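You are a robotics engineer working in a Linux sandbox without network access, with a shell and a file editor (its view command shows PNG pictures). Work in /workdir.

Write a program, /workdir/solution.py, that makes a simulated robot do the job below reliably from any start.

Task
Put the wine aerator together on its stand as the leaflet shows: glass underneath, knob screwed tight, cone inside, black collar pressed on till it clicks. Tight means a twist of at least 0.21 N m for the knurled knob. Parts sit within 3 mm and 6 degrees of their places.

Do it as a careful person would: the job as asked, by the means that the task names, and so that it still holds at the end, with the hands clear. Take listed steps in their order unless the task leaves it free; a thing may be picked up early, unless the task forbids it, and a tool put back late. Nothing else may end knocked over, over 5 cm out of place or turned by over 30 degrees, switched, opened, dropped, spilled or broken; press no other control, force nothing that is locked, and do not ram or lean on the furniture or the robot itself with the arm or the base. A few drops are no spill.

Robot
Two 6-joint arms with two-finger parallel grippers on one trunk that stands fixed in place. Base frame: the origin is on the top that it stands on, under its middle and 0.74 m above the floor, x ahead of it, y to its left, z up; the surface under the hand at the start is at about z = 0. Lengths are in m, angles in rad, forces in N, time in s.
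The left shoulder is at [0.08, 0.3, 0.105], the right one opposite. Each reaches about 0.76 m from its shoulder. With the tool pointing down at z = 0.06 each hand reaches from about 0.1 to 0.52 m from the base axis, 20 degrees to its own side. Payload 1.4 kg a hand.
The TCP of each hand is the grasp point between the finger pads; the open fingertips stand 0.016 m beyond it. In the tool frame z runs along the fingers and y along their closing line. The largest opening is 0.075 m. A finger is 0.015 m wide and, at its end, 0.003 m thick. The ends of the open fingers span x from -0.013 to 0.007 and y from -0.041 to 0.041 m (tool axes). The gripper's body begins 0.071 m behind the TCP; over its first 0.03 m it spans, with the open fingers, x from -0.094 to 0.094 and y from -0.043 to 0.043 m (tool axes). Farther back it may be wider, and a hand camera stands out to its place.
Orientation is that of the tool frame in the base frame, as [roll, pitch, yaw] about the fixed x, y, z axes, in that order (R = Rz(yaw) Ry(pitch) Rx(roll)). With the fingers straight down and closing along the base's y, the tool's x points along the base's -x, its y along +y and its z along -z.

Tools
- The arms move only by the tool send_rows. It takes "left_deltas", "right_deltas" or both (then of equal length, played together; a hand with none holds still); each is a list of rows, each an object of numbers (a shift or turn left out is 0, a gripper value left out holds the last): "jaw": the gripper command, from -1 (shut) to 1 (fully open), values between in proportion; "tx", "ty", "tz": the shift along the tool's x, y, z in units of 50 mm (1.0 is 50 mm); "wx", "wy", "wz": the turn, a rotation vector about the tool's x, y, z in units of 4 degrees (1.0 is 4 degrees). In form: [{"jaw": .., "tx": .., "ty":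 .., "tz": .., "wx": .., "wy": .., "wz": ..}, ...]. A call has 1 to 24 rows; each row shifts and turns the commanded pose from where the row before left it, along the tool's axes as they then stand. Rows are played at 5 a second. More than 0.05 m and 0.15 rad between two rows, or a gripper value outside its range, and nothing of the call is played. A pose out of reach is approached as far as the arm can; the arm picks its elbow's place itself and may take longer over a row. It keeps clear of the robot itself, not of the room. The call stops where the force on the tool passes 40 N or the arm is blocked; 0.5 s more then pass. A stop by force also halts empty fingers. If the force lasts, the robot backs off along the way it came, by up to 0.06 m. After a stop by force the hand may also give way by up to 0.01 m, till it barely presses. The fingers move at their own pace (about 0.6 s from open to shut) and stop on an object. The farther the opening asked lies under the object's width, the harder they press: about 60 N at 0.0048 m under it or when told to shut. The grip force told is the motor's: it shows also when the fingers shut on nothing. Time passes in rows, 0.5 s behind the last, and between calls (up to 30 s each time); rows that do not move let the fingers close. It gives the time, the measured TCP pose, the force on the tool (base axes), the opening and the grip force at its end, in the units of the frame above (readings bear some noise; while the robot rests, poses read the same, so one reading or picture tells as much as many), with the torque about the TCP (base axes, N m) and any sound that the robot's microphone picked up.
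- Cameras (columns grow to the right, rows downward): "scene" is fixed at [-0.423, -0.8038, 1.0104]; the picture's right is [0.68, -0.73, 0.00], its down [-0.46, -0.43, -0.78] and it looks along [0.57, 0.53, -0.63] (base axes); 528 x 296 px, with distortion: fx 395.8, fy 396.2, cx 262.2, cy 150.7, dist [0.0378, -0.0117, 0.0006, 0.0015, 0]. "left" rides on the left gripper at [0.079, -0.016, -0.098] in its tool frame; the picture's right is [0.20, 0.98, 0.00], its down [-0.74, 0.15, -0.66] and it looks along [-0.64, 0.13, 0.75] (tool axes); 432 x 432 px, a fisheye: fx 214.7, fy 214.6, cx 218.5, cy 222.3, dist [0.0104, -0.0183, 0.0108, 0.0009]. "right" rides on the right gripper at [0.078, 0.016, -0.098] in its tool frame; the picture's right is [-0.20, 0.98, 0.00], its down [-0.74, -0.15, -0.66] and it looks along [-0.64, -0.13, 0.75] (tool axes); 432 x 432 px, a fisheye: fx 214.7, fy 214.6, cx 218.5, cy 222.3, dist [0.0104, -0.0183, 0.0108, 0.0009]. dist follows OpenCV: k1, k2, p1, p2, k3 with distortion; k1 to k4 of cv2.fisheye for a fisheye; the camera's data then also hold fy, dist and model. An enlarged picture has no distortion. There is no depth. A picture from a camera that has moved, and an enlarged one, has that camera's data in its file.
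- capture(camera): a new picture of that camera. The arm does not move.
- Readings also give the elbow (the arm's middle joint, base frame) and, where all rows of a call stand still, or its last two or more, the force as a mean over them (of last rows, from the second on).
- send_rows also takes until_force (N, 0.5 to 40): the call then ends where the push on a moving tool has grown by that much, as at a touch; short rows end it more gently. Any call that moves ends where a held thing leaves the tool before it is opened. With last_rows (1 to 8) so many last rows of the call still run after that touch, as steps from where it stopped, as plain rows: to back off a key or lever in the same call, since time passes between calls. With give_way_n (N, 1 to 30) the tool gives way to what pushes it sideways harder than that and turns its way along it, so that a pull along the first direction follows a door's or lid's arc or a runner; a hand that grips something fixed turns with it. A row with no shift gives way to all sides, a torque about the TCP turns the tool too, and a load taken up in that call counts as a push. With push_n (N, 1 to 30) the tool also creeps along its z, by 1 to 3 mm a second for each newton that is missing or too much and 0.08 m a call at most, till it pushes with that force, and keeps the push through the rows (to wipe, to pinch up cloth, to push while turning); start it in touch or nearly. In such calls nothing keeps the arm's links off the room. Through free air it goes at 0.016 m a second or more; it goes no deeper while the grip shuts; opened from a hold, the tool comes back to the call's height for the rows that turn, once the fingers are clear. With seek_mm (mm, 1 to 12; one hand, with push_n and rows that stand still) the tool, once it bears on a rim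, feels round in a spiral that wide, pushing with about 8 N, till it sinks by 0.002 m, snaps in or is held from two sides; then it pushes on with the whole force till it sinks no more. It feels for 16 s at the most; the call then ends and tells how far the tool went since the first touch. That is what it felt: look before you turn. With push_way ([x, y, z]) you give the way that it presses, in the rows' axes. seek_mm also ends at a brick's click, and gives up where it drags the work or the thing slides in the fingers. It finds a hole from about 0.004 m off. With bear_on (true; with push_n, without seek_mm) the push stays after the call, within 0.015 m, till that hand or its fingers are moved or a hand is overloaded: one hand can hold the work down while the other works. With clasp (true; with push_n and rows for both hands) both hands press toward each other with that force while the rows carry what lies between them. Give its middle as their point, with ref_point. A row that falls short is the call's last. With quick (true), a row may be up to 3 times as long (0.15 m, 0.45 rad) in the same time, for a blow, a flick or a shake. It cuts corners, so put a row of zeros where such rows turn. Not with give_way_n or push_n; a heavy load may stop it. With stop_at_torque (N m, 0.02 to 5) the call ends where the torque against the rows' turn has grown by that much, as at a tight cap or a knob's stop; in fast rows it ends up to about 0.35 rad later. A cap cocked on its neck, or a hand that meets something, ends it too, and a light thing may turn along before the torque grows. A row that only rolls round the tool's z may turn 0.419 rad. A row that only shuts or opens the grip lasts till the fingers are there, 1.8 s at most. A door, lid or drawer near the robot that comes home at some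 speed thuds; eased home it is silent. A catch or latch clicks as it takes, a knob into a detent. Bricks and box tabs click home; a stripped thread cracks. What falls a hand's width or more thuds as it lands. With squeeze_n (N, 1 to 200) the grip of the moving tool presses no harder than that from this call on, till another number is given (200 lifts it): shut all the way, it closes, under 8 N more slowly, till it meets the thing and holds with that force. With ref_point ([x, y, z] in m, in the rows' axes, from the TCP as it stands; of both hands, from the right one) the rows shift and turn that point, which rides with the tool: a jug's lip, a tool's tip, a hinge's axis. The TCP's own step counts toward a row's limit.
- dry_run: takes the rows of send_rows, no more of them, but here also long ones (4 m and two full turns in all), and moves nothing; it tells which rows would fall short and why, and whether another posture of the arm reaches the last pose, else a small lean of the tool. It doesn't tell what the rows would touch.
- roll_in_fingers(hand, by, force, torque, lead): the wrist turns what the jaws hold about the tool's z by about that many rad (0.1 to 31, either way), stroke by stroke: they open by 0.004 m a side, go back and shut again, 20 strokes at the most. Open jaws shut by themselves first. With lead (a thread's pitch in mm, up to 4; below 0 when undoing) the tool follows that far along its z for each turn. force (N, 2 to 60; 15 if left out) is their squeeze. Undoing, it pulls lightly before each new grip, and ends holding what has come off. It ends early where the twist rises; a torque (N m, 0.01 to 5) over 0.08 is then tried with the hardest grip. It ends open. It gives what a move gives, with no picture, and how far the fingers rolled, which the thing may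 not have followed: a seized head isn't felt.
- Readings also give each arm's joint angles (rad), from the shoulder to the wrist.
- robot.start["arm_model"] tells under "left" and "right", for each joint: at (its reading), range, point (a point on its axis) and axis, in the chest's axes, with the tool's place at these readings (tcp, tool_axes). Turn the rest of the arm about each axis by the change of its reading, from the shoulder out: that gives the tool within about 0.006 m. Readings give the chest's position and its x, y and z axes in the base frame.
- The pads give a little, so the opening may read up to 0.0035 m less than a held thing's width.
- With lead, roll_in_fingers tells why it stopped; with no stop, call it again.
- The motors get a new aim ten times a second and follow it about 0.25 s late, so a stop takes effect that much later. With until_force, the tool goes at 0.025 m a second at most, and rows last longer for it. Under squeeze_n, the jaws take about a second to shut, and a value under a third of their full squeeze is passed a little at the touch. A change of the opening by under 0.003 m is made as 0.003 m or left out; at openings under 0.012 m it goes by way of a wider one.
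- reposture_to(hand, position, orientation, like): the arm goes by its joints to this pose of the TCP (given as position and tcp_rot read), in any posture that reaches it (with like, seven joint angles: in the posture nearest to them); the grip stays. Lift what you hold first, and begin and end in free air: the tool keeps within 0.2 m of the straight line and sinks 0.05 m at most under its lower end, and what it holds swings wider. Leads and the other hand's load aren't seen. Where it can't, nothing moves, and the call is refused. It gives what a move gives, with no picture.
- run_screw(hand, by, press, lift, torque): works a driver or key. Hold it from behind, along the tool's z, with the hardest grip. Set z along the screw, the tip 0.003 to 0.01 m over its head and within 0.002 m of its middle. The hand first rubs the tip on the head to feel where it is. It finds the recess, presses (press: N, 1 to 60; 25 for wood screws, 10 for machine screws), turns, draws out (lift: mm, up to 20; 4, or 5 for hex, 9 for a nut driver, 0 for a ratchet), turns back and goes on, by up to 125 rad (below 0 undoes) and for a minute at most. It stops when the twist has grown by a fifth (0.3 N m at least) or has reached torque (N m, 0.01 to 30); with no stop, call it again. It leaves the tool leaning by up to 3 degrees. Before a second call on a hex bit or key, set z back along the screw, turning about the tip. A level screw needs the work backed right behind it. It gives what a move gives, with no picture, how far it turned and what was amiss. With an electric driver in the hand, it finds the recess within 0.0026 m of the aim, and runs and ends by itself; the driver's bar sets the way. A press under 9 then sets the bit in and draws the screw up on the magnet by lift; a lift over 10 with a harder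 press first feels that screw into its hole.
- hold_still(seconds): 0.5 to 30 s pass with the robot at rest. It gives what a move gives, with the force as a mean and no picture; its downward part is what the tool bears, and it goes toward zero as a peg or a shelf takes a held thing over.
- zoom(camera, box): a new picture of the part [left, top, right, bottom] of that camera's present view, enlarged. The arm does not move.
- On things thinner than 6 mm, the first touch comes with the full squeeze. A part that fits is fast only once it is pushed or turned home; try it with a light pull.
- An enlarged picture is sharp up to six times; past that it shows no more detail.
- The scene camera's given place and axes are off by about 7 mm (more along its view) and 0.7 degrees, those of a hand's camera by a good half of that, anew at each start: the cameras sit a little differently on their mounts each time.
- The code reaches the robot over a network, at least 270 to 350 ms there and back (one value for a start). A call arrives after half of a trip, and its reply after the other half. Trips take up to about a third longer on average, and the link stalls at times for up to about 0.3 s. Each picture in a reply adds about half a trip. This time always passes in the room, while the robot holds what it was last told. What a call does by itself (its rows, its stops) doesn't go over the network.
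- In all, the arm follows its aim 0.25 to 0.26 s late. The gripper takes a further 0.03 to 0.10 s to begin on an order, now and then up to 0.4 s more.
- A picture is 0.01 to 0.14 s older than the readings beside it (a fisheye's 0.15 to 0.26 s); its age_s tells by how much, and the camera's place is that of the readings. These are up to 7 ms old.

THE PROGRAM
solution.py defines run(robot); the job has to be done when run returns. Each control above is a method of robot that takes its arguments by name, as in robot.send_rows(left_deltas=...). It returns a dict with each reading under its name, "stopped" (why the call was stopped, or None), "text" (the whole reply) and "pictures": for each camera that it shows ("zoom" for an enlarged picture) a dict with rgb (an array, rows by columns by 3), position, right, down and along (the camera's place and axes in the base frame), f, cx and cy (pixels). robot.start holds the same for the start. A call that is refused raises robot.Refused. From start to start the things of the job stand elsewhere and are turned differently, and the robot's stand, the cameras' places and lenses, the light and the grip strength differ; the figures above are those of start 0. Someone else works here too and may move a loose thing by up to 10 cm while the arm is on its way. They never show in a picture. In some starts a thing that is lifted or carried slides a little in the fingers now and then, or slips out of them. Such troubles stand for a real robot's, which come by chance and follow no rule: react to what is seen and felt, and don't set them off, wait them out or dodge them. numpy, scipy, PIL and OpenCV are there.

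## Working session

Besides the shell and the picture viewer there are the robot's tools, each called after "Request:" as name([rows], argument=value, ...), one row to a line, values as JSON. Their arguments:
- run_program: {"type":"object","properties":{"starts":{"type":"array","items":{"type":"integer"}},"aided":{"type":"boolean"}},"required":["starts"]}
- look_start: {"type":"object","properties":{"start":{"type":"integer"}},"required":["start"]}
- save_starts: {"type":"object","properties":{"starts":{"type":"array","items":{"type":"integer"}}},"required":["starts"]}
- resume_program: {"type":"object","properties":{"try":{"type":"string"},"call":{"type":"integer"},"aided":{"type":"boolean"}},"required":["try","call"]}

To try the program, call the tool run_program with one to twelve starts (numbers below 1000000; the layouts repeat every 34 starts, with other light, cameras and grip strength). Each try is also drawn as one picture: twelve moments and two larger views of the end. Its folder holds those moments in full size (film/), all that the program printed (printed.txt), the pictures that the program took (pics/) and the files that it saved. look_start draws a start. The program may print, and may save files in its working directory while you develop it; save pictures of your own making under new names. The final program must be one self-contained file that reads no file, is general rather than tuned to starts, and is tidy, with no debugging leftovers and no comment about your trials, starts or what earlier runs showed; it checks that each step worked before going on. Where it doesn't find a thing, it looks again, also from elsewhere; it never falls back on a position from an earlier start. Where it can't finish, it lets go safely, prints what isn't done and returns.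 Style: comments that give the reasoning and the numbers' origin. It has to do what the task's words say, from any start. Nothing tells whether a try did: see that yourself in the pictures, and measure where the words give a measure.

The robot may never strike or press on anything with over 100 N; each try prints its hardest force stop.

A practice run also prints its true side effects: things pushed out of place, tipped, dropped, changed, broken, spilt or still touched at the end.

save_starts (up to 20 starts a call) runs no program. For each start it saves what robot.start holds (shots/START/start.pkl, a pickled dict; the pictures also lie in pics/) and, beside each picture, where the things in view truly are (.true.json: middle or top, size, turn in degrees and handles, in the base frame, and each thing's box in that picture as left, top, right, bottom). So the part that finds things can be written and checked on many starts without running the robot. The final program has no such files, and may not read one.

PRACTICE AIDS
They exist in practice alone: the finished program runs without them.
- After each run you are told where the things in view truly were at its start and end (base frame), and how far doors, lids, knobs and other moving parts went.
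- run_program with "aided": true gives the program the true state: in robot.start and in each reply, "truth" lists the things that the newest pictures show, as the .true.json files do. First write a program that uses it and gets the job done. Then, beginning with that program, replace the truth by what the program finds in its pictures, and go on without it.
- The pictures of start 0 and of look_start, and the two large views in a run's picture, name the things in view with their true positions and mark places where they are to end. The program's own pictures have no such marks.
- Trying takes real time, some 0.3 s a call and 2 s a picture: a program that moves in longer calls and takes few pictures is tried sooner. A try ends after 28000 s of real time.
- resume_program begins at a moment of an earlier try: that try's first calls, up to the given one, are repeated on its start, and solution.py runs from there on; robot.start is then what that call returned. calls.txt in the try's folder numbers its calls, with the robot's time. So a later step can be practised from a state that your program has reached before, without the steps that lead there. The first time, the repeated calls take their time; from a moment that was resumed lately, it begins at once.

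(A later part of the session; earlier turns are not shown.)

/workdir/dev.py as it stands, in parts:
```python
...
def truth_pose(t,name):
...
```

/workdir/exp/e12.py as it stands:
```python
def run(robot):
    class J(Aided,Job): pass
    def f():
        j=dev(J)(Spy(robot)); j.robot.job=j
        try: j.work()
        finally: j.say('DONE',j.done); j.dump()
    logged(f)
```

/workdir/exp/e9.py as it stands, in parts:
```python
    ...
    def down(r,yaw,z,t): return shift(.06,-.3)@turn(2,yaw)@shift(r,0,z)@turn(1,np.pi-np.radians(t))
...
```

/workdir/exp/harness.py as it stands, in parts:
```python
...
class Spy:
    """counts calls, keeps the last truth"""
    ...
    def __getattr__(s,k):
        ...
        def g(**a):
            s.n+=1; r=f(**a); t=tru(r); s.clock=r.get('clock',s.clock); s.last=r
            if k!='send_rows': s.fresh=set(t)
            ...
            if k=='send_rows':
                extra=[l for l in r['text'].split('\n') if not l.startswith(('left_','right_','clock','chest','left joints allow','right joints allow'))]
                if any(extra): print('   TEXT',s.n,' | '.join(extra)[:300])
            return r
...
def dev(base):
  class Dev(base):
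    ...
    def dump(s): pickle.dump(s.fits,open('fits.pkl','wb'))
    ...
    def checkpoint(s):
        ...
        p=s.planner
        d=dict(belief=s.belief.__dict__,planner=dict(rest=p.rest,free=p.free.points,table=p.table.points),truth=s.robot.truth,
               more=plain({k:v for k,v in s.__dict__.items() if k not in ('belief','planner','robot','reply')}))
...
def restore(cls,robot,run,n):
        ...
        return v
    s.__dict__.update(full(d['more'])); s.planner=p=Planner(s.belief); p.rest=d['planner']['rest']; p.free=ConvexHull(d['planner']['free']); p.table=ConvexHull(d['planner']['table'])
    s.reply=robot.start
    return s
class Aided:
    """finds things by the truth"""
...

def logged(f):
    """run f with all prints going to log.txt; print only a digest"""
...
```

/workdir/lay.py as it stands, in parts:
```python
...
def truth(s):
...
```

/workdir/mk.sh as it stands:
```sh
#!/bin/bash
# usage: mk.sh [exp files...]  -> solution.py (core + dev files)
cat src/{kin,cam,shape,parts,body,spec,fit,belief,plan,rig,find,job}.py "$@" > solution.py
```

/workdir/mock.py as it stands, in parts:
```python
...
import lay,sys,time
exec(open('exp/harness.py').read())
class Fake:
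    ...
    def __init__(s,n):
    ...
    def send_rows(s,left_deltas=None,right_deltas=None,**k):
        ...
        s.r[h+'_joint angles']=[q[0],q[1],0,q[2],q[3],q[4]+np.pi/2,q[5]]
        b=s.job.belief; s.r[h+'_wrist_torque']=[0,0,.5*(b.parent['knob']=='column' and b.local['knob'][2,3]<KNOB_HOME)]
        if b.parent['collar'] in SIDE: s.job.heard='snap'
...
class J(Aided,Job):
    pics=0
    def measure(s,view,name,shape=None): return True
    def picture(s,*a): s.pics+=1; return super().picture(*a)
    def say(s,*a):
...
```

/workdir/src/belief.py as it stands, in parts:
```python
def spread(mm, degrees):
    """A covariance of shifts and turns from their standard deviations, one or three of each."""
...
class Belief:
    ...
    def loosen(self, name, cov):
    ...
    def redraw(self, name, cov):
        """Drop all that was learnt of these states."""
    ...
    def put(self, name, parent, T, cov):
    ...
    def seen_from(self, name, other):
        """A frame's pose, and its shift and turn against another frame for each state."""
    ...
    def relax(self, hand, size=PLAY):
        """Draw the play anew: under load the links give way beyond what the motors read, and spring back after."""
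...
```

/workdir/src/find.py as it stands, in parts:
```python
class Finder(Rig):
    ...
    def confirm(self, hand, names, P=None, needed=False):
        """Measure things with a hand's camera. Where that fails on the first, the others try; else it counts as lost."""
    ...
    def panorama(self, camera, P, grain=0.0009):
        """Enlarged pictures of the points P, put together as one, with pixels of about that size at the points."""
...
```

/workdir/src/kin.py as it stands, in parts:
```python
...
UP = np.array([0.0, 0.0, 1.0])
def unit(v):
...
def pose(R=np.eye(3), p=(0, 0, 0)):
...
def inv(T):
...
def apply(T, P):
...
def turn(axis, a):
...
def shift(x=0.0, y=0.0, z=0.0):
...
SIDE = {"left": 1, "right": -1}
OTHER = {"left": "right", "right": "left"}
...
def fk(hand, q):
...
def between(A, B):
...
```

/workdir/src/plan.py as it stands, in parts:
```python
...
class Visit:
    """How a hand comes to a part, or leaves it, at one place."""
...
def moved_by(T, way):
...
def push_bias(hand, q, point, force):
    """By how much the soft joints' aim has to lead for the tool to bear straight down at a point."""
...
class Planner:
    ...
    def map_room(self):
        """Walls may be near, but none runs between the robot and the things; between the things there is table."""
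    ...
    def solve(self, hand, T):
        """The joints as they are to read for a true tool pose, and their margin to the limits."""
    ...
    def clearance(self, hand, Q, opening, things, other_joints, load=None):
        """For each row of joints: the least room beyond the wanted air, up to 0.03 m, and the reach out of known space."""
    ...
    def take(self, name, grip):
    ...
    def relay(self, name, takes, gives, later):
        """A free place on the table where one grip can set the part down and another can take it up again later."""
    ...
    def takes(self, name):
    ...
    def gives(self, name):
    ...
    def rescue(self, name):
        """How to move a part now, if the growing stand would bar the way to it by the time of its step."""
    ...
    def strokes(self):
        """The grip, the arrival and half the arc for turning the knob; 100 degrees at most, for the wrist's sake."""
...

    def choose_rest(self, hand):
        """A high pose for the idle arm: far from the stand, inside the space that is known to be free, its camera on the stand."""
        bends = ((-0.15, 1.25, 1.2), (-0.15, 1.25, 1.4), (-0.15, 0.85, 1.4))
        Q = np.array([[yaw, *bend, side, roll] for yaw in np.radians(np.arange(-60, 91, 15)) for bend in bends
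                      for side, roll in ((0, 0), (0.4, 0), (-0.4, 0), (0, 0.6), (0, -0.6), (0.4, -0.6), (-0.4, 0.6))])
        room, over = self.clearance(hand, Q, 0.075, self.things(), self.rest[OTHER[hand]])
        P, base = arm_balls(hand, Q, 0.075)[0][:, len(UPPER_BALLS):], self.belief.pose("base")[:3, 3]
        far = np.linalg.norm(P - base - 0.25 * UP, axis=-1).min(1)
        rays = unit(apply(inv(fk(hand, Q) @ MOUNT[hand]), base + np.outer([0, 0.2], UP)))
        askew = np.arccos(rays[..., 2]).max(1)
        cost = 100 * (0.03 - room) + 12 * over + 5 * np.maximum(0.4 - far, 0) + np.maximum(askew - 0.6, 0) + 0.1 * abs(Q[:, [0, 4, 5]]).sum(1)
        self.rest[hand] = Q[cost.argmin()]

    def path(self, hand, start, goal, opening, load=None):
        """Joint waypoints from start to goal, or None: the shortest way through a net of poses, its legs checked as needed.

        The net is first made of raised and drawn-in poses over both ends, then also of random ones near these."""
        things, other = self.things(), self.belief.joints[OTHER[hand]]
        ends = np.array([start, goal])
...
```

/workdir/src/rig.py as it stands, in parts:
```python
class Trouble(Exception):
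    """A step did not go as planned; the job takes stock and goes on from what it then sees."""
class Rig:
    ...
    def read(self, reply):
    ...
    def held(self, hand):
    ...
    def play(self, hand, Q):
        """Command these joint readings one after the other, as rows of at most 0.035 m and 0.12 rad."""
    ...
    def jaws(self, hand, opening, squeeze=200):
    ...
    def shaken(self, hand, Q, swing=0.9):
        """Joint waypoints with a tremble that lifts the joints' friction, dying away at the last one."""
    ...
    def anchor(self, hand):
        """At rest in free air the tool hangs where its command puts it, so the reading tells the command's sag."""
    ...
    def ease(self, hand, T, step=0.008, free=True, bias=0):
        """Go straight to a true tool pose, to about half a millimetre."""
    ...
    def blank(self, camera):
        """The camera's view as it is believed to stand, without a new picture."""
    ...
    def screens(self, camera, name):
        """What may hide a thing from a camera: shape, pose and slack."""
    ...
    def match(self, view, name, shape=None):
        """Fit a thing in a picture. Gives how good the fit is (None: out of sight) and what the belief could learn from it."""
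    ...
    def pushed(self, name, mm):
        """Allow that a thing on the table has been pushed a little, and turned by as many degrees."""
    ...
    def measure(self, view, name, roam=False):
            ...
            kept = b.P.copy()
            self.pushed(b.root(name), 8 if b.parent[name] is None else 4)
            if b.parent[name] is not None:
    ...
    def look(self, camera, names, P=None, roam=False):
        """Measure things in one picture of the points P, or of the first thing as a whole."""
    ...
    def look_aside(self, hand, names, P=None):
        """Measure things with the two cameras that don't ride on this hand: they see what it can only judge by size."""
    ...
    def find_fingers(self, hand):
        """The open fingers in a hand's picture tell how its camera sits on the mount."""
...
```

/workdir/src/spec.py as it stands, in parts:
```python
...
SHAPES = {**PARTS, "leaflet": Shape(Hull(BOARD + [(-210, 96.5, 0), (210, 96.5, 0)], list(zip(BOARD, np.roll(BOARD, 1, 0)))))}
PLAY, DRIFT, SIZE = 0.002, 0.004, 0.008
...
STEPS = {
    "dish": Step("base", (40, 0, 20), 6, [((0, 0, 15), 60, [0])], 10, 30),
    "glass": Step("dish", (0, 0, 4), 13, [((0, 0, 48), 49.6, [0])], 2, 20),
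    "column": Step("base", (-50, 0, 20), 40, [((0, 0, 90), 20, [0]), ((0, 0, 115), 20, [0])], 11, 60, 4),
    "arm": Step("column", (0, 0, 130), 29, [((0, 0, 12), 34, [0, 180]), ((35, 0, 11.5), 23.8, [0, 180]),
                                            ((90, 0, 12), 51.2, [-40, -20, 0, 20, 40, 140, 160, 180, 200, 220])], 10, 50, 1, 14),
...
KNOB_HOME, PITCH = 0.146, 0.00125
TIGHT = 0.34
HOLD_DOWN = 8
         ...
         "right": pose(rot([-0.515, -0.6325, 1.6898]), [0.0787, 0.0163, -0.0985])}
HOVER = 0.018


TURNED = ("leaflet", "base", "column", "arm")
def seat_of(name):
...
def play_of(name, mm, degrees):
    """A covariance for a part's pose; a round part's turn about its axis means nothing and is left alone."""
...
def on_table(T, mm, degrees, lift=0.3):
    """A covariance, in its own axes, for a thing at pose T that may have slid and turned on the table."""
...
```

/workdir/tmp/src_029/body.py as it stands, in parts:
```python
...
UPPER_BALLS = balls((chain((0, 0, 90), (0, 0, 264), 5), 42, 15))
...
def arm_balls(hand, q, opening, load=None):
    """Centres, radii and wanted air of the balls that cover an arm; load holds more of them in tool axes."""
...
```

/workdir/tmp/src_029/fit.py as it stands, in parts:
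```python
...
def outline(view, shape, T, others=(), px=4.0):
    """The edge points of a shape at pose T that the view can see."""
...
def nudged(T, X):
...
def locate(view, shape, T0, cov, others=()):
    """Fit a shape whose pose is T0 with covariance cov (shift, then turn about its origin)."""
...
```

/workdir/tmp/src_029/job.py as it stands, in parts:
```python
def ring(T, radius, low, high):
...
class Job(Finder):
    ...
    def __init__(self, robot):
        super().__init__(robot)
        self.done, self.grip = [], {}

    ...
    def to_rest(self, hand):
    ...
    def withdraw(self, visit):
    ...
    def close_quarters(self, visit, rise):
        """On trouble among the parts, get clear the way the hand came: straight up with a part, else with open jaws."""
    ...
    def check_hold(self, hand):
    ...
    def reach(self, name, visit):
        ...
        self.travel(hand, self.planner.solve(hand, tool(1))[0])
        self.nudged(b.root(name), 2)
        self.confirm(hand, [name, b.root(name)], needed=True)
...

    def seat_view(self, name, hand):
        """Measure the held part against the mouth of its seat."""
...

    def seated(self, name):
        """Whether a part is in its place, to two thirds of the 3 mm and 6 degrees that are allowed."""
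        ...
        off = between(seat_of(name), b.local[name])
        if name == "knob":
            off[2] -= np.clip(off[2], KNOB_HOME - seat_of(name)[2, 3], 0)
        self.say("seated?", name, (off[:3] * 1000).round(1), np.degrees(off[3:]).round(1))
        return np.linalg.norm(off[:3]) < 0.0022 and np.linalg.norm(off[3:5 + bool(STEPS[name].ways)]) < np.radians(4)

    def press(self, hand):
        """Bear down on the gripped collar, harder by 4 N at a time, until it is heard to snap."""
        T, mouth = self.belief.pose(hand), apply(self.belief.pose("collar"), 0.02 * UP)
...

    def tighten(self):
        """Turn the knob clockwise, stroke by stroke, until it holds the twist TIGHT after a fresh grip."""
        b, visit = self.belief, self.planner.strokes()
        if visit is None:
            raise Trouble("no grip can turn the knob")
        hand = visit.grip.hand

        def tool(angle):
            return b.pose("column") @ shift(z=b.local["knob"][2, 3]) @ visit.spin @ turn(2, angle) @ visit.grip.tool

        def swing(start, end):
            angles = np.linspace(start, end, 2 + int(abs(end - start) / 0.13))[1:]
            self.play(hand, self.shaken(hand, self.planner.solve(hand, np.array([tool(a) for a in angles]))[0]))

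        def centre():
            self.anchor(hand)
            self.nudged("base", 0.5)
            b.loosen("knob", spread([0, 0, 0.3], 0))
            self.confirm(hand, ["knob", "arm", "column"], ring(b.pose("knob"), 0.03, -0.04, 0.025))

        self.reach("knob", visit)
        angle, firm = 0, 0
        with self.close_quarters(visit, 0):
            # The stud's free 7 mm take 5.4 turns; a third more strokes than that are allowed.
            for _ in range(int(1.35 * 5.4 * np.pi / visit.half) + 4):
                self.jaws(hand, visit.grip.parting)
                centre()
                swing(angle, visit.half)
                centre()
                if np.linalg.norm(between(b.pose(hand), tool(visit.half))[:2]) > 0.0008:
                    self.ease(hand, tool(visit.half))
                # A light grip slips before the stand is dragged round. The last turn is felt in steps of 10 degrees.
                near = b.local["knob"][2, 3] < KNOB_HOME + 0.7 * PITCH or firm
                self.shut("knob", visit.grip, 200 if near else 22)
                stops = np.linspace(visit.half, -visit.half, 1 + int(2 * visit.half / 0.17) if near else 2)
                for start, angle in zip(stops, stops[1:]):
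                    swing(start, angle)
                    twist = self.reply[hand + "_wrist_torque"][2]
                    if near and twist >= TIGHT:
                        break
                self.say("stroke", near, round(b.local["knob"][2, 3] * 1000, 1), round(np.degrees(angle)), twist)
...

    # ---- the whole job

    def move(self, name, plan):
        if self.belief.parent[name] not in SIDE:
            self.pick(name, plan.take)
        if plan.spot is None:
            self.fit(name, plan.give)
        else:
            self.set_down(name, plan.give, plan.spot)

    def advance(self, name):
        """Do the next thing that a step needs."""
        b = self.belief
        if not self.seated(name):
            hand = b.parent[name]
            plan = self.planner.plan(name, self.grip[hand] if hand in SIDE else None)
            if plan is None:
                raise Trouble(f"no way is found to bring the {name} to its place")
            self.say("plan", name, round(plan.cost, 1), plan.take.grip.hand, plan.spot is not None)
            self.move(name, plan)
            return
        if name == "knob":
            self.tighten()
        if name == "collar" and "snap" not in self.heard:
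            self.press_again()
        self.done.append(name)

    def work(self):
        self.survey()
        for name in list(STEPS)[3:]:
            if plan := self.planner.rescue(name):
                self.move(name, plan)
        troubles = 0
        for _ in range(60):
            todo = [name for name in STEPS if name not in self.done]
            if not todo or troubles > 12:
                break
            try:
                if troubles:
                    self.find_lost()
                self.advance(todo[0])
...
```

```bash
cd /workdir && python - <<'E'
def sub(p,a,b,n=1):
    s=open(p).read(); assert s.count(a)>=1,(p,a); open(p,'w').write(s.replace(a,b,n))
s=open('src/job.py').read().replace('self.nudged(','self.pushed(')
a=s.index('    def seat_view'); b=s.index('    def seated')
s=s[:a]+'''    def seat_view(self, name, hand, aside=False):
        """Measure the held part against the mouth of its seat."""
        b, step = self.belief, STEPS[name]
        mouth = b.pose(step.on) @ seat_of(name) @ shift(z=(step.depth - step.free) / 1000)
        P = ring(mouth, min(SHAPES[name].high[1] + 0.008, 0.04), -0.02, 0.03)
        b.loosen(name, play_of(name, 0.3, 0.4))
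        self.confirm(hand, [step.on, name], P)
        if aside:
            self.look_aside(hand, [step.on, name], np.vstack([P, apply(b.pose(name), SHAPES[name].skin)]))

    def line_up(self, name, hand, goal):
        """Let the held part hang at goal() over its seat. The chamfers take up 1.5 mm or more; half of that is aimed for."""
        b = self.belief
        for k in range(6):
            self.ease(hand, goal() @ inv(b.local[name]), 0.004)
            self.seat_view(name, hand, k < 2)
            off = between(b.pose(name), goal())
            self.say("line up", name, (off[:3] * 1000).round(1), np.degrees(off[3:]).round(1))
            if np.linalg.norm(off[:2]) < (0.0008 if k < 3 else 0.0012) and abs(off[2]) < 0.003 and np.linalg.norm(off[3:]) < 0.015:
                return
        if np.linalg.norm(off[:2]) > 0.002 or np.linalg.norm(off[3:]) > 0.04:
            raise Trouble(f"the {name} can't be lined up with its seat")

    def lower(self, name, hand, goal, mouth):
        """Lower the part for as long as it is seen to follow, and tell whether it has gone in.

        On the chamfers it stops 2.5 mm in at the most. Once it is past them the seat guides it, and its weight takes it home."""
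        b, past = self.belief, mouth - min(0.0042, 0.55 * mouth)
        for height in (*np.arange(mouth - 0.007, 0.003, -0.014), -0.0005):
            self.ease(hand, goal(height) @ inv(b.local[name]), 0.002, free=False)
            b.relax(hand, 0.008)
            self.seat_view(name, hand)
            off = between(goal(0), b.pose(name))
            b.relax(hand)
            self.say("down", name, round(height * 1000, 1), (off[:3] * 1000).round(1), np.degrees(off[3:]).round(1))
            if off[2] > min(height + 0.005, past):
                break
        return off[2] < past

    def fit(self, name, visit):
        """Set the held part into its seat and let go."""
        hand, b, step = visit.grip.hand, self.belief, STEPS[name]
        depth, mouth = step.depth / 1000, (step.depth - step.free) / 1000

        def goal(height, aside=np.zeros(3)):
            return moved_by(b.pose(step.on) @ seat_of(name) @ shift(z=height) @ visit.spin, aside)

        self.carry(name, goal(depth + HOVER))
        self.pushed("base", 1)
        b.redraw(step.on + " size", SIZE ** 2)
        for thing in dict.fromkeys(("base", step.on)):
            self.confirm(hand, [thing])
        self.look_aside(hand, ["base"])
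        # What is least sure is the distance from the hand's camera, so a part that meets the rim is first tried nearer and farther.
        ray = unit((b.pose(name) - b.pose(hand + " camera"))[:3, 3] * [1, 1, 0])
        with self.close_quarters(visit, depth + 0.004):
            if step.free:
                self.line_up(name, hand, lambda: goal(depth + 0.004))
            for along, across in ((0, 0), (0, 0), (1.3, 0), (-1.3, 0), (0, 1.2), (0, -1.2), (2.5, 0), (-2.5, 0)):
                aside = (along * ray + across * np.cross(UP, ray)) / 1000
                self.line_up(name, hand, lambda: goal(mouth + 0.004, aside))
                if self.lower(name, hand, lambda height: goal(height, aside), mouth):
                    break
            else:
                raise Trouble(f"the {name} stands on the rim of its seat")
            if name == "collar":
                self.press(hand)
            self.ease(hand, b.pose(hand), free=False)
        b.put(name, step.on, seat_of(name), play_of(name, [0.7, 0.7, 2], [1, 1, 2.5]))
        self.withdraw(visit)
        self.confirm(hand, [name, step.on], needed=True)

'''+s[b:]
a=s.index('    def tighten'); b=s.index('    # ---- the whole job')
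s=s[:a]+'''    def tighten(self):
        """Turn the knob clockwise, stroke by stroke, until it holds the twist TIGHT."""
        b, visit = self.belief, self.planner.strokes()
        if visit is None:
            raise Trouble("no grip can turn the knob")
        hand, half = visit.grip.hand, visit.half

        def tool(angle):
            return b.pose("column") @ shift(z=b.local["knob"][2, 3]) @ visit.spin @ turn(2, angle) @ visit.grip.tool

        def swing(start, end, force=0):
            """Turn about the stud while bearing down with that force, and give the twist that the knob then holds."""
            angles = np.linspace(start, end, 2 + int(abs(end - start) / 0.13))[1:]
            Q = self.planner.solve(hand, np.array([tool(a) for a in angles]))[0]
            self.play(hand, self.shaken(hand, Q + [push_bias(hand, q, b.pose("knob")[:3, 3], force) for q in Q]))
            return self.reply[hand + "_wrist_torque"][2]

        def centre():
            self.anchor(hand)
            self.pushed("base", 0.5)
            b.loosen("knob", spread([0, 0, 0.3], 0))
            self.confirm(hand, ["knob", "arm", "column"], ring(b.pose("knob"), 0.03, -0.04, 0.025))

        def firm_stroke(wanted, force):
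            """Feel the way in steps of 10 degrees, and stop too if the stand turns along. Gives the last angle and the top twist."""
            stops, before, top = np.linspace(half, -half, 1 + int(2 * half / 0.17)), b.pose("base"), 0
            for start, angle in zip(stops, stops[1:]):
                twist = swing(start, angle, force)
                top = max(top, twist)
                self.say("   step", round(np.degrees(angle)), twist, self.reply[hand + "_wrist_force"])
                if top > 0.12:
                    self.pushed("base", 2)
                    self.look_aside(hand, ["base", "arm"])
                if twist >= wanted or abs(between(before, b.pose("base"))[5]) > np.radians(3):
                    break
            swing(angle, angle + 0.05)
            return angle + 0.05, top

        self.reach("knob", visit)
        angle, twist, firm, wanted, force = 0, 0, False, TIGHT, HOLD_DOWN
        # The stud's free 7 mm take 5.6 turns.
        needed = 5.6 * np.pi / half
        with self.close_quarters(visit, 0):
            for stroke in range(int(1.4 * needed) + 6):
                self.jaws(hand, visit.grip.parting)
                centre()
                swing(angle, half)
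                centre()
                if np.linalg.norm(between(b.pose(hand), tool(half))[:2]) > 0.0008:
                    self.ease(hand, tool(half))
                # A light grip slips, at about 0.15 N m, before the stand is dragged round; it serves until the knob is nearly down.
                firm = firm or b.local["knob"][2, 3] < KNOB_HOME + 0.4 * PITCH or twist > 0.12 or stroke > 1.1 * needed
                self.shut("knob", visit.grip, 200 if firm else 18)
                angle, twist = firm_stroke(wanted, force) if firm else (-half, swing(half, -half))
                self.say("stroke", firm, round(b.local["knob"][2, 3] * 1000, 1), round(np.degrees(angle)), twist)
                if firm and twist >= wanted:
                    break
                if firm and twist > 0.2:
                    # The stand or the pads gave way first: bear down harder, and give up a part of the margin.
                    wanted, force = max(wanted - 0.03, 0.27), min(force + 4, 2 * HOLD_DOWN)
                elif twist < 0.12:
                    b.local["knob"] = shift(z=-PITCH * (half - angle) / (2 * np.pi)) @ b.local["knob"]
            else:
                raise Trouble("the knob does not get tight")
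        self.withdraw(visit)
        b.put("arm", "column", seat_of("arm"), play_of("arm", 0.3, [0.4, 0.4, 1.5]))
        b.loosen("knob", spread([0, 0, 0.5], 0))
        self.pushed("base", 2)
        self.confirm(hand, ["base", "arm", "knob"])
        if b.local["knob"][2, 3] > KNOB_HOME + 0.0022:
            raise Trouble("the knob binds before it is down")

'''+s[b:]
a=s.index('    # ---- the whole job')
s=s[:a]+'''    # ---- the whole job

    def move(self, name, plan):
        """Carry out a plan. A grip that leads to trouble is thought less of the next time."""
        try:
            if self.belief.parent[name] not in SIDE:
                self.pick(name, plan.take)
            if plan.spot is None:
                self.fit(name, plan.give)
            else:
                self.set_down(name, plan.give, plan.spot)
        except Trouble:
            self.planner.failed[name, plan.take.grip.key] += 0.5
            raise

    def put_aside(self, name):
        """Leave a held part on a free spot of the table."""
        plan = self.planner.relay(name, [Visit(0, self.grip[self.belief.parent[name]])], [], self.planner)
        if plan.spot is None:
            raise Trouble(f"no place is found to put the {name} down")
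        self.move(name, plan)

    def advance(self, name):
        """Do the next thing that a step needs."""
        b = self.belief
        if not self.seated(name):
            grip = self.grip.get(b.parent[name])
            plan = self.planner.plan(name, grip)
            if grip and (plan is None or self.planner.failed[name, grip.key] >= 1):
                self.put_aside(name)
            elif plan is None:
                raise Trouble(f"no way is found to bring the {name} to its place")
            else:
                self.say("plan", name, round(plan.cost, 1), plan.take.grip.hand, plan.spot is not None)
                self.move(name, plan)
            return
        if name == "knob":
            self.tighten()
        if name == "collar" and "snap" not in self.heard:
            self.press_again()
        self.done.append(name)

    def make_room(self):
        """Before anything is built, move those parts away that the stand would come to bar."""
        while self.unchecked:
            name = self.unchecked[0]
            if self.belief.parent[name] in SIDE:
                self.put_aside(name)
            if plan := self.planner.rescue(name):
                self.say("rescue", name)
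                self.move(name, plan)
            self.unchecked.pop(0)

    def work(self):
        self.survey()
        troubles = 0
        for _ in range(60):
            try:
                self.find_lost()
                self.done = [name for name in self.done if self.belief.parent[name] == STEPS[name].on]
                todo = [name for name in STEPS if name not in self.done]
                if not todo or troubles >= MOST_TROUBLES:
                    break
                self.make_room()
                self.advance(todo[0])
            except Trouble as trouble:
                troubles += 1
                print(f"Trouble: {trouble}")
                for hand in SIDE:
                    self.check_hold(hand)
                if troubles > MOST_TROUBLES:
                    break
        for hand in SIDE:
            try:
                if name := self.held(hand):
                    self.put_aside(name)
                self.to_rest(hand)
            except Trouble as trouble:
                print(f"Trouble: {trouble}")
'''
s=s.replace("self.done, self.grip = [], {}","self.done, self.grip, self.unchecked = [], {}, list(STEPS)[3:]")
s=s.replace('''        if name == "knob":
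            off[2] -= np.clip(off[2], KNOB_HOME - seat_of(name)[2, 3], 0)
        self.say("seated?", name, (off[:3] * 1000).round(1), np.degrees(off[3:]).round(1))
''','''        self.say("seated?", name, (off[:3] * 1000).round(1), np.degrees(off[3:]).round(1))
        if name == "knob":
            # Once the thread has it, it can't be lifted off; it only has to be turned down.
            return off[2] < 0.0035
''')
open('src/job.py','w').write(s)
sub('src/spec.py','HOVER = 0.018','HOVER = 0.018\nMOST_TROUBLES = 6')
# harness
s=open('exp/harness.py').read()
a=s.index('class Aided'); b=s.index('def logged')
s=s[:a]+'''WORK=np.array([(x,y,z) for x in np.arange(-.1,.8,.02) for y in np.arange(-.74,.75,.02) for z in (0,.09) if np.hypot(x-.06,abs(y)-.3)<.75 and np.hypot(x,y)<.88])
class Aided:
    """finds things by the truth"""
    def keep(j,cam,P=WORK,tag=''):
        v=j.panorama(cam,P)
        if v is None: return
        k=j.robot.n; cv2.imwrite(f'pano_{k}_{cam}{tag}.png',v.rgb[:,:,::-1]); b=j.belief
        pickle.dump(dict(view={a:getattr(v,a) for a in ('T','f','c','model','dist','size','camera')},truth=dict(j.robot.truth),belief=b.__dict__,opening=j.opening,
            things={n:b.pose(n) for n in SHAPES if n in b.local}),open(f'pano_{k}_{cam}{tag}.pkl','wb'))
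    def from_truth(j,n):
        t=j.robot.truth[n]; T=truth_pose(t,n); b=j.belief
        if n=='column' and t['tilt']>45:
            for cam in ('scene','left','right'):
                v=j.picture(cam,np.array(t['centre'])+.1*np.vstack([np.eye(3),-np.eye(3)])); best=(0,T)
                for a in np.arange(0,360,12):
                    T=truth_pose(dict(t,yaw=a),n); b.put(n,None,T,on_table(T,4,0)); b.parent[n]=None
                    c=pose(p=t['centre']); sc=j.screens(cam,n); E=outline(v,SHAPES[n],T,sc)
                    if len(E)>40:
                        T0,D=b.seen_from(n,cam+' camera'); q=locate(v,SHAPES[n],T,D@b.P@D.T+spread([6,6,.3],[.3,.3,5]),sc)[2]
                        if q>best[0]: best=(q,T)
                T=best[1]
                if best[0]>.28: break
        b.put(n,None,T,on_table(T,8,6 if n in TURNED else 0))
    def survey(j):
        for h in SIDE: j.find_fingers(h)
        if COLLECT:
            for c in ('scene','left','right'): j.keep(c,tag='_first')
        for n in sorted(j.robot.truth,key=lambda n:n=='column'):
            if n=='column': j.look('scene',['base'])
            T=truth_pose(j.robot.truth[n],n); j.belief.put(n,None,T,on_table(T,8,3 if n in TURNED else 0))
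        for n in ('base','column','body','arm','collar','dish','sieve','cone','knob','glass','leaflet'):
            if n in j.belief.local: j.look('scene',[n])
        for h in SIDE:
            v=j.blank(h)
            for n in ('base','arm','body','collar','column','dish'):
                if n in j.belief.local: j.measure(v,n)
        j.planner.map_room()
        for h in SIDE: j.planner.choose_rest(h)
        if COLLECT or len(j.robot.truth)<11:
            for h in SIDE: j.to_rest(h)
            for c in ('scene','left','right'): j.keep(c,tag='_rest')
            for n in j.robot.truth:
                if n not in j.belief.local: j.from_truth(n)
            j.planner.map_room()
    def find_lost(j):
        if not j.lost: return
        for n in [n for n in SHAPES if n in j.lost]:
            P=WORK[np.linalg.norm(WORK[:,:2]-j.lost[n][:2],axis=1)<.16]
            for c in ('scene','left','right'): j.keep(c,P,'_lost'+n)
            t=j.robot.truth[n]; print('   LOST',n,'last',j.lost.pop(n).round(3),t['centre'],t['yaw'],t['tilt'],t['foot_top_z'])
            if n!='base' and np.linalg.norm(apply(j.belief.pose(STEPS[n].on)@seat_of(n),SHAPES[n].middle)-t['centre'])<.012 if n in STEPS and STEPS[n].on in j.belief.local else False:
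                j.belief.put(n,STEPS[n].on,seat_of(n),play_of(n,2,2)); j.look_aside('left',[n]); j.look('left',[n])
            elif t['foot_top_z'][0]>.004 or (t['tilt']>5 and n!='column'): raise RuntimeError('tumbled')
            else: j.from_truth(n); j.look('scene',[n])
COLLECT=True

'''+s[b:]
s=s.replace('''            s.n+=1; r=f(**a);''','''            if s.clock>2600: raise RuntimeError('too long')
            s.n+=1; r=f(**a);''')
s=s.replace("'chest','left joints allow'","'chest','stops so far','left joints allow'")
s=s.replace("d=dict(belief=s.belief.__dict__,planner=dict(rest=p.rest,","d=dict(belief=s.belief.__dict__,planner=dict(rest=p.rest,failed=p.failed,").replace("p.rest=d['planner']['rest'];","p.rest=d['planner']['rest']; p.failed=d['planner']['failed'];")
open('exp/harness.py','w').write(s)
sub('mock.py',"    def measure(s,view,name,shape=None): return True","    def match(s,*a): return None,None\n    def measure(s,view,name,roam=False): return True\n    def keep(s,*a,**k): pass")
sub('mock.py',"s.r[h+'_wrist_torque']=[0,0,.5*(","s.r[h+'_wrist_torque']=[0,0,.5*(")
E
export OMP_NUM_THREADS=1 OPENBLAS_NUM_THREADS=1; ulimit -v 2500000; (timeout 500 python mock.py 0 1 9 18 2>&1 | tail -20) & timeout 500 python mock.py 3 12 19 25 2>&1 | tail; wait
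```

```text
3 9 calls 524 pics 192 clock 1267 cpu 14
12 9 calls 508 pics 192 clock 1223 cpu 11
19 9 calls 515 pics 198 clock 1217 cpu 10
25 9 calls 509 pics 193 clock 1211 cpu 10
0 9 calls 500 pics 184 clock 1214 cpu 10
Trouble: no way is found to bring the knob to its place
Trouble: no way is found to bring the knob to its place
Trouble: no way is found to bring the knob to its place
Trouble: no way is found to bring the knob to its place
Trouble: no way is found to bring the knob to its place
Trouble: no way is found to bring the knob to its place
1 4 calls 180 pics 79 clock 438 cpu 21
9 9 calls 565 pics 213 clock 1356 cpu 16
18 9 calls 530 pics 207 clock 1243 cpu 12
```

```bash
cd /workdir && export OMP_NUM_THREADS=1 OPENBLAS_NUM_THREADS=1; ulimit -v 2500000; cat > t16.py <<'E'
import sys; sys.argv=sys.argv[:1]
exec(open('mock.py').read())
V=True
f=Fake(1); j=J(Spy(f)); f.job=j; j.work(); p=j.planner
print(p.rest, j.belief.pose('knob')[:3,3], j.belief.pose('base')[:3,3], j.belief.pose('column')[:3,3])
T=p.takes('knob'); G=p.gives('knob'); print([(t.grip.hand,round(t.cost,1)) for t in T]); print([(t.grip.hand,round(t.cost,1)) for t in G])
print({n:j.belief.pose(n)[:3,3].round(2).tolist() for n in SHAPES})
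E
timeout 500 python t16.py | grep -vE "line up|down|seated"; cat t9.py
```

```text
16 rescue sieve
34 plan dish 1.3 right False
61 plan glass 3.5 right False
91 plan column 16.1 left True
113 plan column 5.0 left False
145 plan arm 8.6 right False
Trouble: no way is found to bring the knob to its place
Trouble: no way is found to bring the knob to its place
Trouble: no way is found to bring the knob to its place
Trouble: no way is found to bring the knob to its place
Trouble: no way is found to bring the knob to its place
Trouble: no way is found to bring the knob to its place
{'left': array([ 0.2618, -0.15  ,  1.25  ,  1.4   ,  0.    , -0.6   ]), 'right': array([ 1.309, -0.15 ,  0.85 ,  1.4  , -0.4  ,  0.6  ])} [ 0.323 -0.088  0.   ] [ 0.216  -0.221  -0.0015] [ 0.1873 -0.262   0.0185]
[('left', np.float64(1.8)), ('right', np.float64(1.7)), ('left', np.float64(1.5)), ('right', np.float64(1.4)), ('left', np.float64(1.6)), ('right', np.float64(1.0)), ('left', np.float64(0.5)), ('right', np.float64(1.3)), ('left', np.float64(0.2)), ('right', np.float64(0.4)), ('left', np.float64(0.1)), ('right', np.float64(0.3)), ('left', np.float64(0.2)), ('right', np.float64(0.6)), ('left', np.float64(0.3)), ('right', np.float64(0.8)), ('left', np.float64(0.5)), ('right', np.float64(1.1))]
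[('left', np.float64(0.9)), ('left', np.float64(0.7))]
{'base': [0.22, -0.22, -0.0], 'dish': [0.24, -0.19, 0.02], 'glass': [0.24, -0.19, 0.02], 'column': [0.19, -0.26, 0.02], 'arm': [0.19, -0.26, 0.15], 'knob': [0.32, -0.09, 0.0], 'body': [0.47, -0.17, 0.0], 'cone': [0.37, -0.14, 0.0], 'collar': [0.49, -0.02, 0.0], 'sieve': [0.54, -0.38, 0.0], 'leaflet': [0.39, 0.29, 0.0]}
from dev import *
import lay,time,sys
def world(s,jiggle=None):
    T=lay.truth(s)
    for k in (s+34,s-34):
        if 0<=k<40: T={**lay.truth(k),**T}
    r=pickle.load(open(f'shots/{s}/start.pkl','rb'))
    b=Belief()
    for h in SIDE: b.joints[h]=read_joints(r,h)
    for n,t in T.items(): b.put(n,None,truth_pose(t,n),spread(0,0))
    if s==13: b.put('sieve',None,shift(.40,-.35),spread(0,0))
    if s==25: b.put('body',None,shift(.35,-.32),spread(0,0))
    return b
def lean(g): return np.degrees(np.arctan2(np.cross(g.tool[:3,1],g.tool[:3,2])[2],-g.tool[2,2]))*-1
def simulate(s,verbose=False):
    b=world(s); op={'left':.075,'right':.075}; p=Planner(b); o=[]; t0=time.time(); p.map_room()
    def go(h,q,name=None,tag=''):
        load=None if name is None else balls((apply(b.local[name],SHAPES[name].skin),3,4))
        if p.path(h,b.joints[h],q,op[h],load) is None: o.append('NOPATH'+tag)
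        b.joints[h]=q
    for h in SIDE: p.choose_rest(h)
    o.append('rest %d/%d'%tuple(np.degrees(p.rest[h][0]).round() for h in SIDE))
    def room(h):
        if abs(b.joints[OTHER[h]]-p.rest[OTHER[h]]).max()>.1: go(OTHER[h],p.rest[OTHER[h]],tag='rest')
    def do(name,plan):
            st=STEPS[name]
            take,spot,give=plan.take,plan.spot,plan.give; g=take.grip; h=g.hand; room(h); op[h]=g.opening
            T=b.pose(name)@take.spin@g.tool; go(h,p.solve(h,moved_by(T,take.way))[0],tag='take')
            b.joints[h]=p.solve(h,moved_by(T,.03*UP))[0]; op[h]=g.width; b.put(name,h,inv(g.tool),spread(0,0))
            G=(b.pose(st.on)@seat_of(name) if spot is None else spot); T=G@give.spin@g.tool
            go(h,p.solve(h,moved_by(T,UP*(st.depth/1000+HOVER if spot is None else .03)))[0],name,'give')
            b.put(name,None,G,spread(0,0)); b.joints[h]=p.solve(h,moved_by(T,give.way))[0]; op[h]=g.parting
            o.append('%s%s%+d%s %.1f'%('' if spot is None else '^' if name=='column' and G[2,2]>.5 else '~',h[0],round(lean(g)),'' if name!='arm' else 'bmr'[int(round(g.width*1000))!=34 and 1+(g.width>.04)],plan.cost))
    for name in list(STEPS)[3:]:
        plan=p.rescue(name)
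        if plan: o.append('RESCUE '+name); do(name,plan)
    for name,st in STEPS.items():
        for k in range(3):
            plan=p.plan(name)
            if plan is None: o.append('FAIL '+name); break
            do(name,plan)
            if plan.spot is None: break
        b.put(name,st.on,seat_of(name),spread(0,0))
        if name=='knob':
            v=p.strokes()
            if v is None: o.append('NOSTROKE')
            else:
                h=v.grip.hand; room(h); o.append('(%s%+d %d %.1f)'%(h[0],lean(v.grip),2*np.degrees(v.half),v.cost)); op[h]=v.grip.opening
                go(h,p.solve(h,moved_by(b.pose(name)@v.spin@v.grip.tool,v.way))[0],tag='knob')
    for h in SIDE: room(h)
    print('%2d'%s,' | '.join(o),'%.0fs'%(time.time()-t0),flush=True)
if __name__=='__main__':
  for s in [int(a) for a in sys.argv[1:]] or range(34): simulate(s)
```

```bash
cd /workdir && export OMP_NUM_THREADS=1 OPENBLAS_NUM_THREADS=1; ulimit -v 2500000; python - <<'E'
s=open('src/plan.py').read()
a=s.index('    def choose_rest'); b=s.index('    def path')
s=s[:a]+'''    def choose_rest(self, hand):
        """A high pose for the idle arm: out of the other's way to the stand, inside the space that is known to be free,
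        and with its camera on the stand. Each time this is asked anew, the directions that were chosen before count less."""
        bends = ((-0.15, 1.25, 1.2), (-0.15, 1.25, 1.4), (-0.15, 0.85, 1.3))
        Q = np.array([[yaw, *bend, side, roll] for yaw in np.radians(np.arange(-60, 91, 15)) for bend in bends
                      for side, roll in ((0, 0), (0.4, 0), (-0.4, 0), (0, 0.6), (0, -0.6), (0.4, -0.6), (-0.4, 0.6))])
        room, over = self.clearance(hand, Q, 0.075, self.things(), self.rest[OTHER[hand]])
        P, base = arm_balls(hand, Q, 0.075)[0][:, len(UPPER_BALLS):], self.belief.pose("base")[:3, 3]
        lane = np.linspace(base + 0.25 * UP, [0.06, -0.3 * SIDE[hand], 0.35], 6)
        far = np.linalg.norm(P[:, :, None] - lane, axis=-1).min(1)
        rays = unit(apply(inv(fk(hand, Q) @ MOUNT[hand]), base + np.outer([0, 0.2], UP)))
        askew = np.clip(np.arccos(rays[..., 2]).max(1) - 0.6, 0, 0.5)
        cost = 100 * (0.03 - room) + 12 * over + 5 * np.maximum(0.4 - far[:, 0], 0) + 8 * np.maximum(0.25 - far.min(1), 0)
        cost += askew + 0.1 * abs(Q[:, [0, 4, 5]]).sum(1) + [self.failed[hand, round(yaw / 0.6)] for yaw in Q[:, 0]]
        self.rest[hand] = Q[cost.argmin()]
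        self.failed[hand, round(self.rest[hand][0] / 0.6)] += 1

'''+s[b:]
open('src/plan.py','w').write(s)
s=open('src/job.py').read()
s=s.replace('''            elif plan is None:
                raise Trouble(f"no way''','''            elif plan is None:
                for hand in SIDE:
                    self.planner.choose_rest(hand)
                raise Trouble(f"no way''')
open('src/job.py','w').write(s)
s=open('t9.py').read()
s=s.replace("o.append('rest %d/%d'%tuple(np.degrees(p.rest[h][0]).round() for h in SIDE))","o.append('rest '+' '.join('%d(%d)'%(np.degrees(p.rest[h][0]).round(),np.degrees(np.arccos(unit(apply(inv(fk(h,p.rest[h])@MOUNT[h]),b.pose('base')[:3,3]+.15*UP))[2]))) for h in SIDE))")
open('t9.py','w').write(s)
E
(timeout 560 python t9.py $(seq 0 2 33) > tmp/p0.txt 2>&1) & timeout 560 python t9.py $(seq 1 2 33) > tmp/p1.txt 2>&1; wait; cat tmp/p0.txt tmp/p1.txt | sort -n | awk -F'|' '{s=$1; if ($0 ~ /FAIL|NOPATH|NOSTROKE/) s=$0; printf "%s; ", s}'
```

```text
 0 rest -15(81) -15(101) ;  1 rest 0(105) 0(101) ;  2 rest -15(98) 90(91) ;  3 rest 0(105) 0(92) ;  4 rest -15(121) 0(92) ;  5 rest -15(121) 0(109) ;  6 rest 0(120) 0(97) ;  7 rest 0(80) 0(92) ;  8 rest -30(122) 0(82) ;  9 rest 30(34) -45(100) ; 10 rest 0(90) 0(105) ; 11 rest 0(91) 90(79) ; 12 rest -45(97) 0(88) ; 13 rest -15(103) 0(75) ; 14 rest 0(94) 90(78) ; 15 rest 0(97) 90(79) ; 16 rest -15(87) 0(78) ; 17 rest 0(110) 0(103) ; 18 rest 45(26) -60(77) ; 19 rest 15(52) -45(99) ; 20 rest 0(106) 0(92) ; 21 rest -15(88) 0(79) ; 22 rest -15(97) 0(88) ; 23 rest 0(91) -30(89) ; 24 rest 90(102) 0(87) ; 25 rest -15(82) 0(74) ; 26 rest -15(101) -30(93) ; 27 rest 0(89) 0(78) ; 28 rest -15(99) 0(104) ; 29 rest -15(106) 0(100) ; 30 rest 0(99) -15(97) ; 31 rest 0(105) 0(94) ; 32 rest -30(97) 0(97) ; 33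 rest -15(101) 0(101) ; 
```

```bash
cd /workdir && export OMP_NUM_THREADS=1 OPENBLAS_NUM_THREADS=1; ulimit -v 2500000; python - <<'E'
s=open('src/plan.py').read()
s=s.replace('''                      for side, roll in ((0, 0), (0.4, 0), (-0.4, 0), (0, 0.6), (0, -0.6), (0.4, -0.6), (-0.4, 0.6))])''','''                      for side in (0, -0.4, 0.4, -0.8, 0.8) for roll in (0, -0.8, 0.8, -1.5, 1.5)])''')
s=s.replace("askew = np.clip(np.arccos(rays[..., 2]).max(1) - 0.6, 0, 0.5)","askew = np.clip(np.arccos(rays[..., 2]).max(1) - 0.65, 0, 1)")
s=s.replace("0.1 * abs(Q[:, [0, 4, 5]]).sum(1)","abs(Q[:, [0, 4, 5]]) @ [0.1, 0.1, 0.03]")
open('src/plan.py','w').write(s)
E
(timeout 560 python t9.py $(seq 0 2 33) > tmp/p0.txt 2>&1) & timeout 560 python t9.py $(seq 1 2 33) > tmp/p1.txt 2>&1; wait; cat tmp/p0.txt tmp/p1.txt | sort -n | awk -F'|' '{s=$1; if ($0 ~ /FAIL|NOPATH|NOSTROKE/) s=$0; printf "%s; ", s}'
```

```text
 0 rest 90(47) 0(46) ;  1 rest 15(34) -15(60) ;  2 rest 90(33) 30(27) ;  3 rest 0(60) 0(55) ;  4 rest 0(60) 90(44) ;  5 rest -15(36) 90(44) ;  6 rest 0(35) 0(66) ;  7 rest 90(37) 0(62) ;  8 rest 0(63) 90(41) ;  9 rest 15(30) -30(63) ; 10 rest 90(51) 15(34) ; 11 rest 90(36) 0(50) ; 12 rest 90(60) 30(32) ; 13 rest 90(47) 15(42) ; 14 rest 90(36) 0(57) ; 15 rest 15(43) 90(53) ; 16 rest 90(46) 45(31) ; 17 rest 15(38) 0(71) ; 18 rest 15(35) -60(49) ; 19 rest 15(34) -45(68) ; 20 rest 0(36) 90(51) ; 21 rest 0(36) 90(42) ; 22 rest 0(59) 90(41) ; 23 rest 90(35) -15(53) ; 24 rest 90(43) 0(29) ; 25 rest 90(47) 45(29) ; 26 rest 0(35) 90(51) ; 27 rest 90(44) 15(46) ; 28 rest 90(48) 0(45) ; 29 rest -15(67) 15(34) ; 30 rest 15(34) -15(60) ; 31 rest 0(63) 0(58) ; 32 rest -15(59) 90(36) ; 33 rest 90(54) 15(45) ; 
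```

```bash
cd /workdir && export OMP_NUM_THREADS=1 OPENBLAS_NUM_THREADS=1; ulimit -v 2500000; cat > t16.py <<'E'
import sys; sys.argv=sys.argv[:1]
exec(open('mock.py').read())
os.chdir('tmp')
del J.keep, J.match
f=Fake.__new__(Fake); os.chdir('..'); f.__init__(3); os.chdir('tmp'); j=dev(J)(Spy(f)); f.job=j; j.survey(); j.checkpoint(); print('ok',j.robot.n)
E
timeout 300 python t16.py | tail -5; timeout 300 python mock.py 1 7; ./mk.sh exp/util.py exp/harness.py exp/e12.py
```

```text
      fit0@0 left left q=0.60 m=0.3 n=162 move [-0.1 -1.2  1.1 -0.1  0.  -0.1] vs truth 
      fit1@0 right right q=0.53 m=2.4 n=162 move [ 1.9  0.5 -4.8 -0.2 -0.   0.1] vs truth 
ok 66
1 9 calls 631 pics 223 clock 1438 cpu 14
7 9 calls 515 pics 197 clock 1235 cpu 12
```

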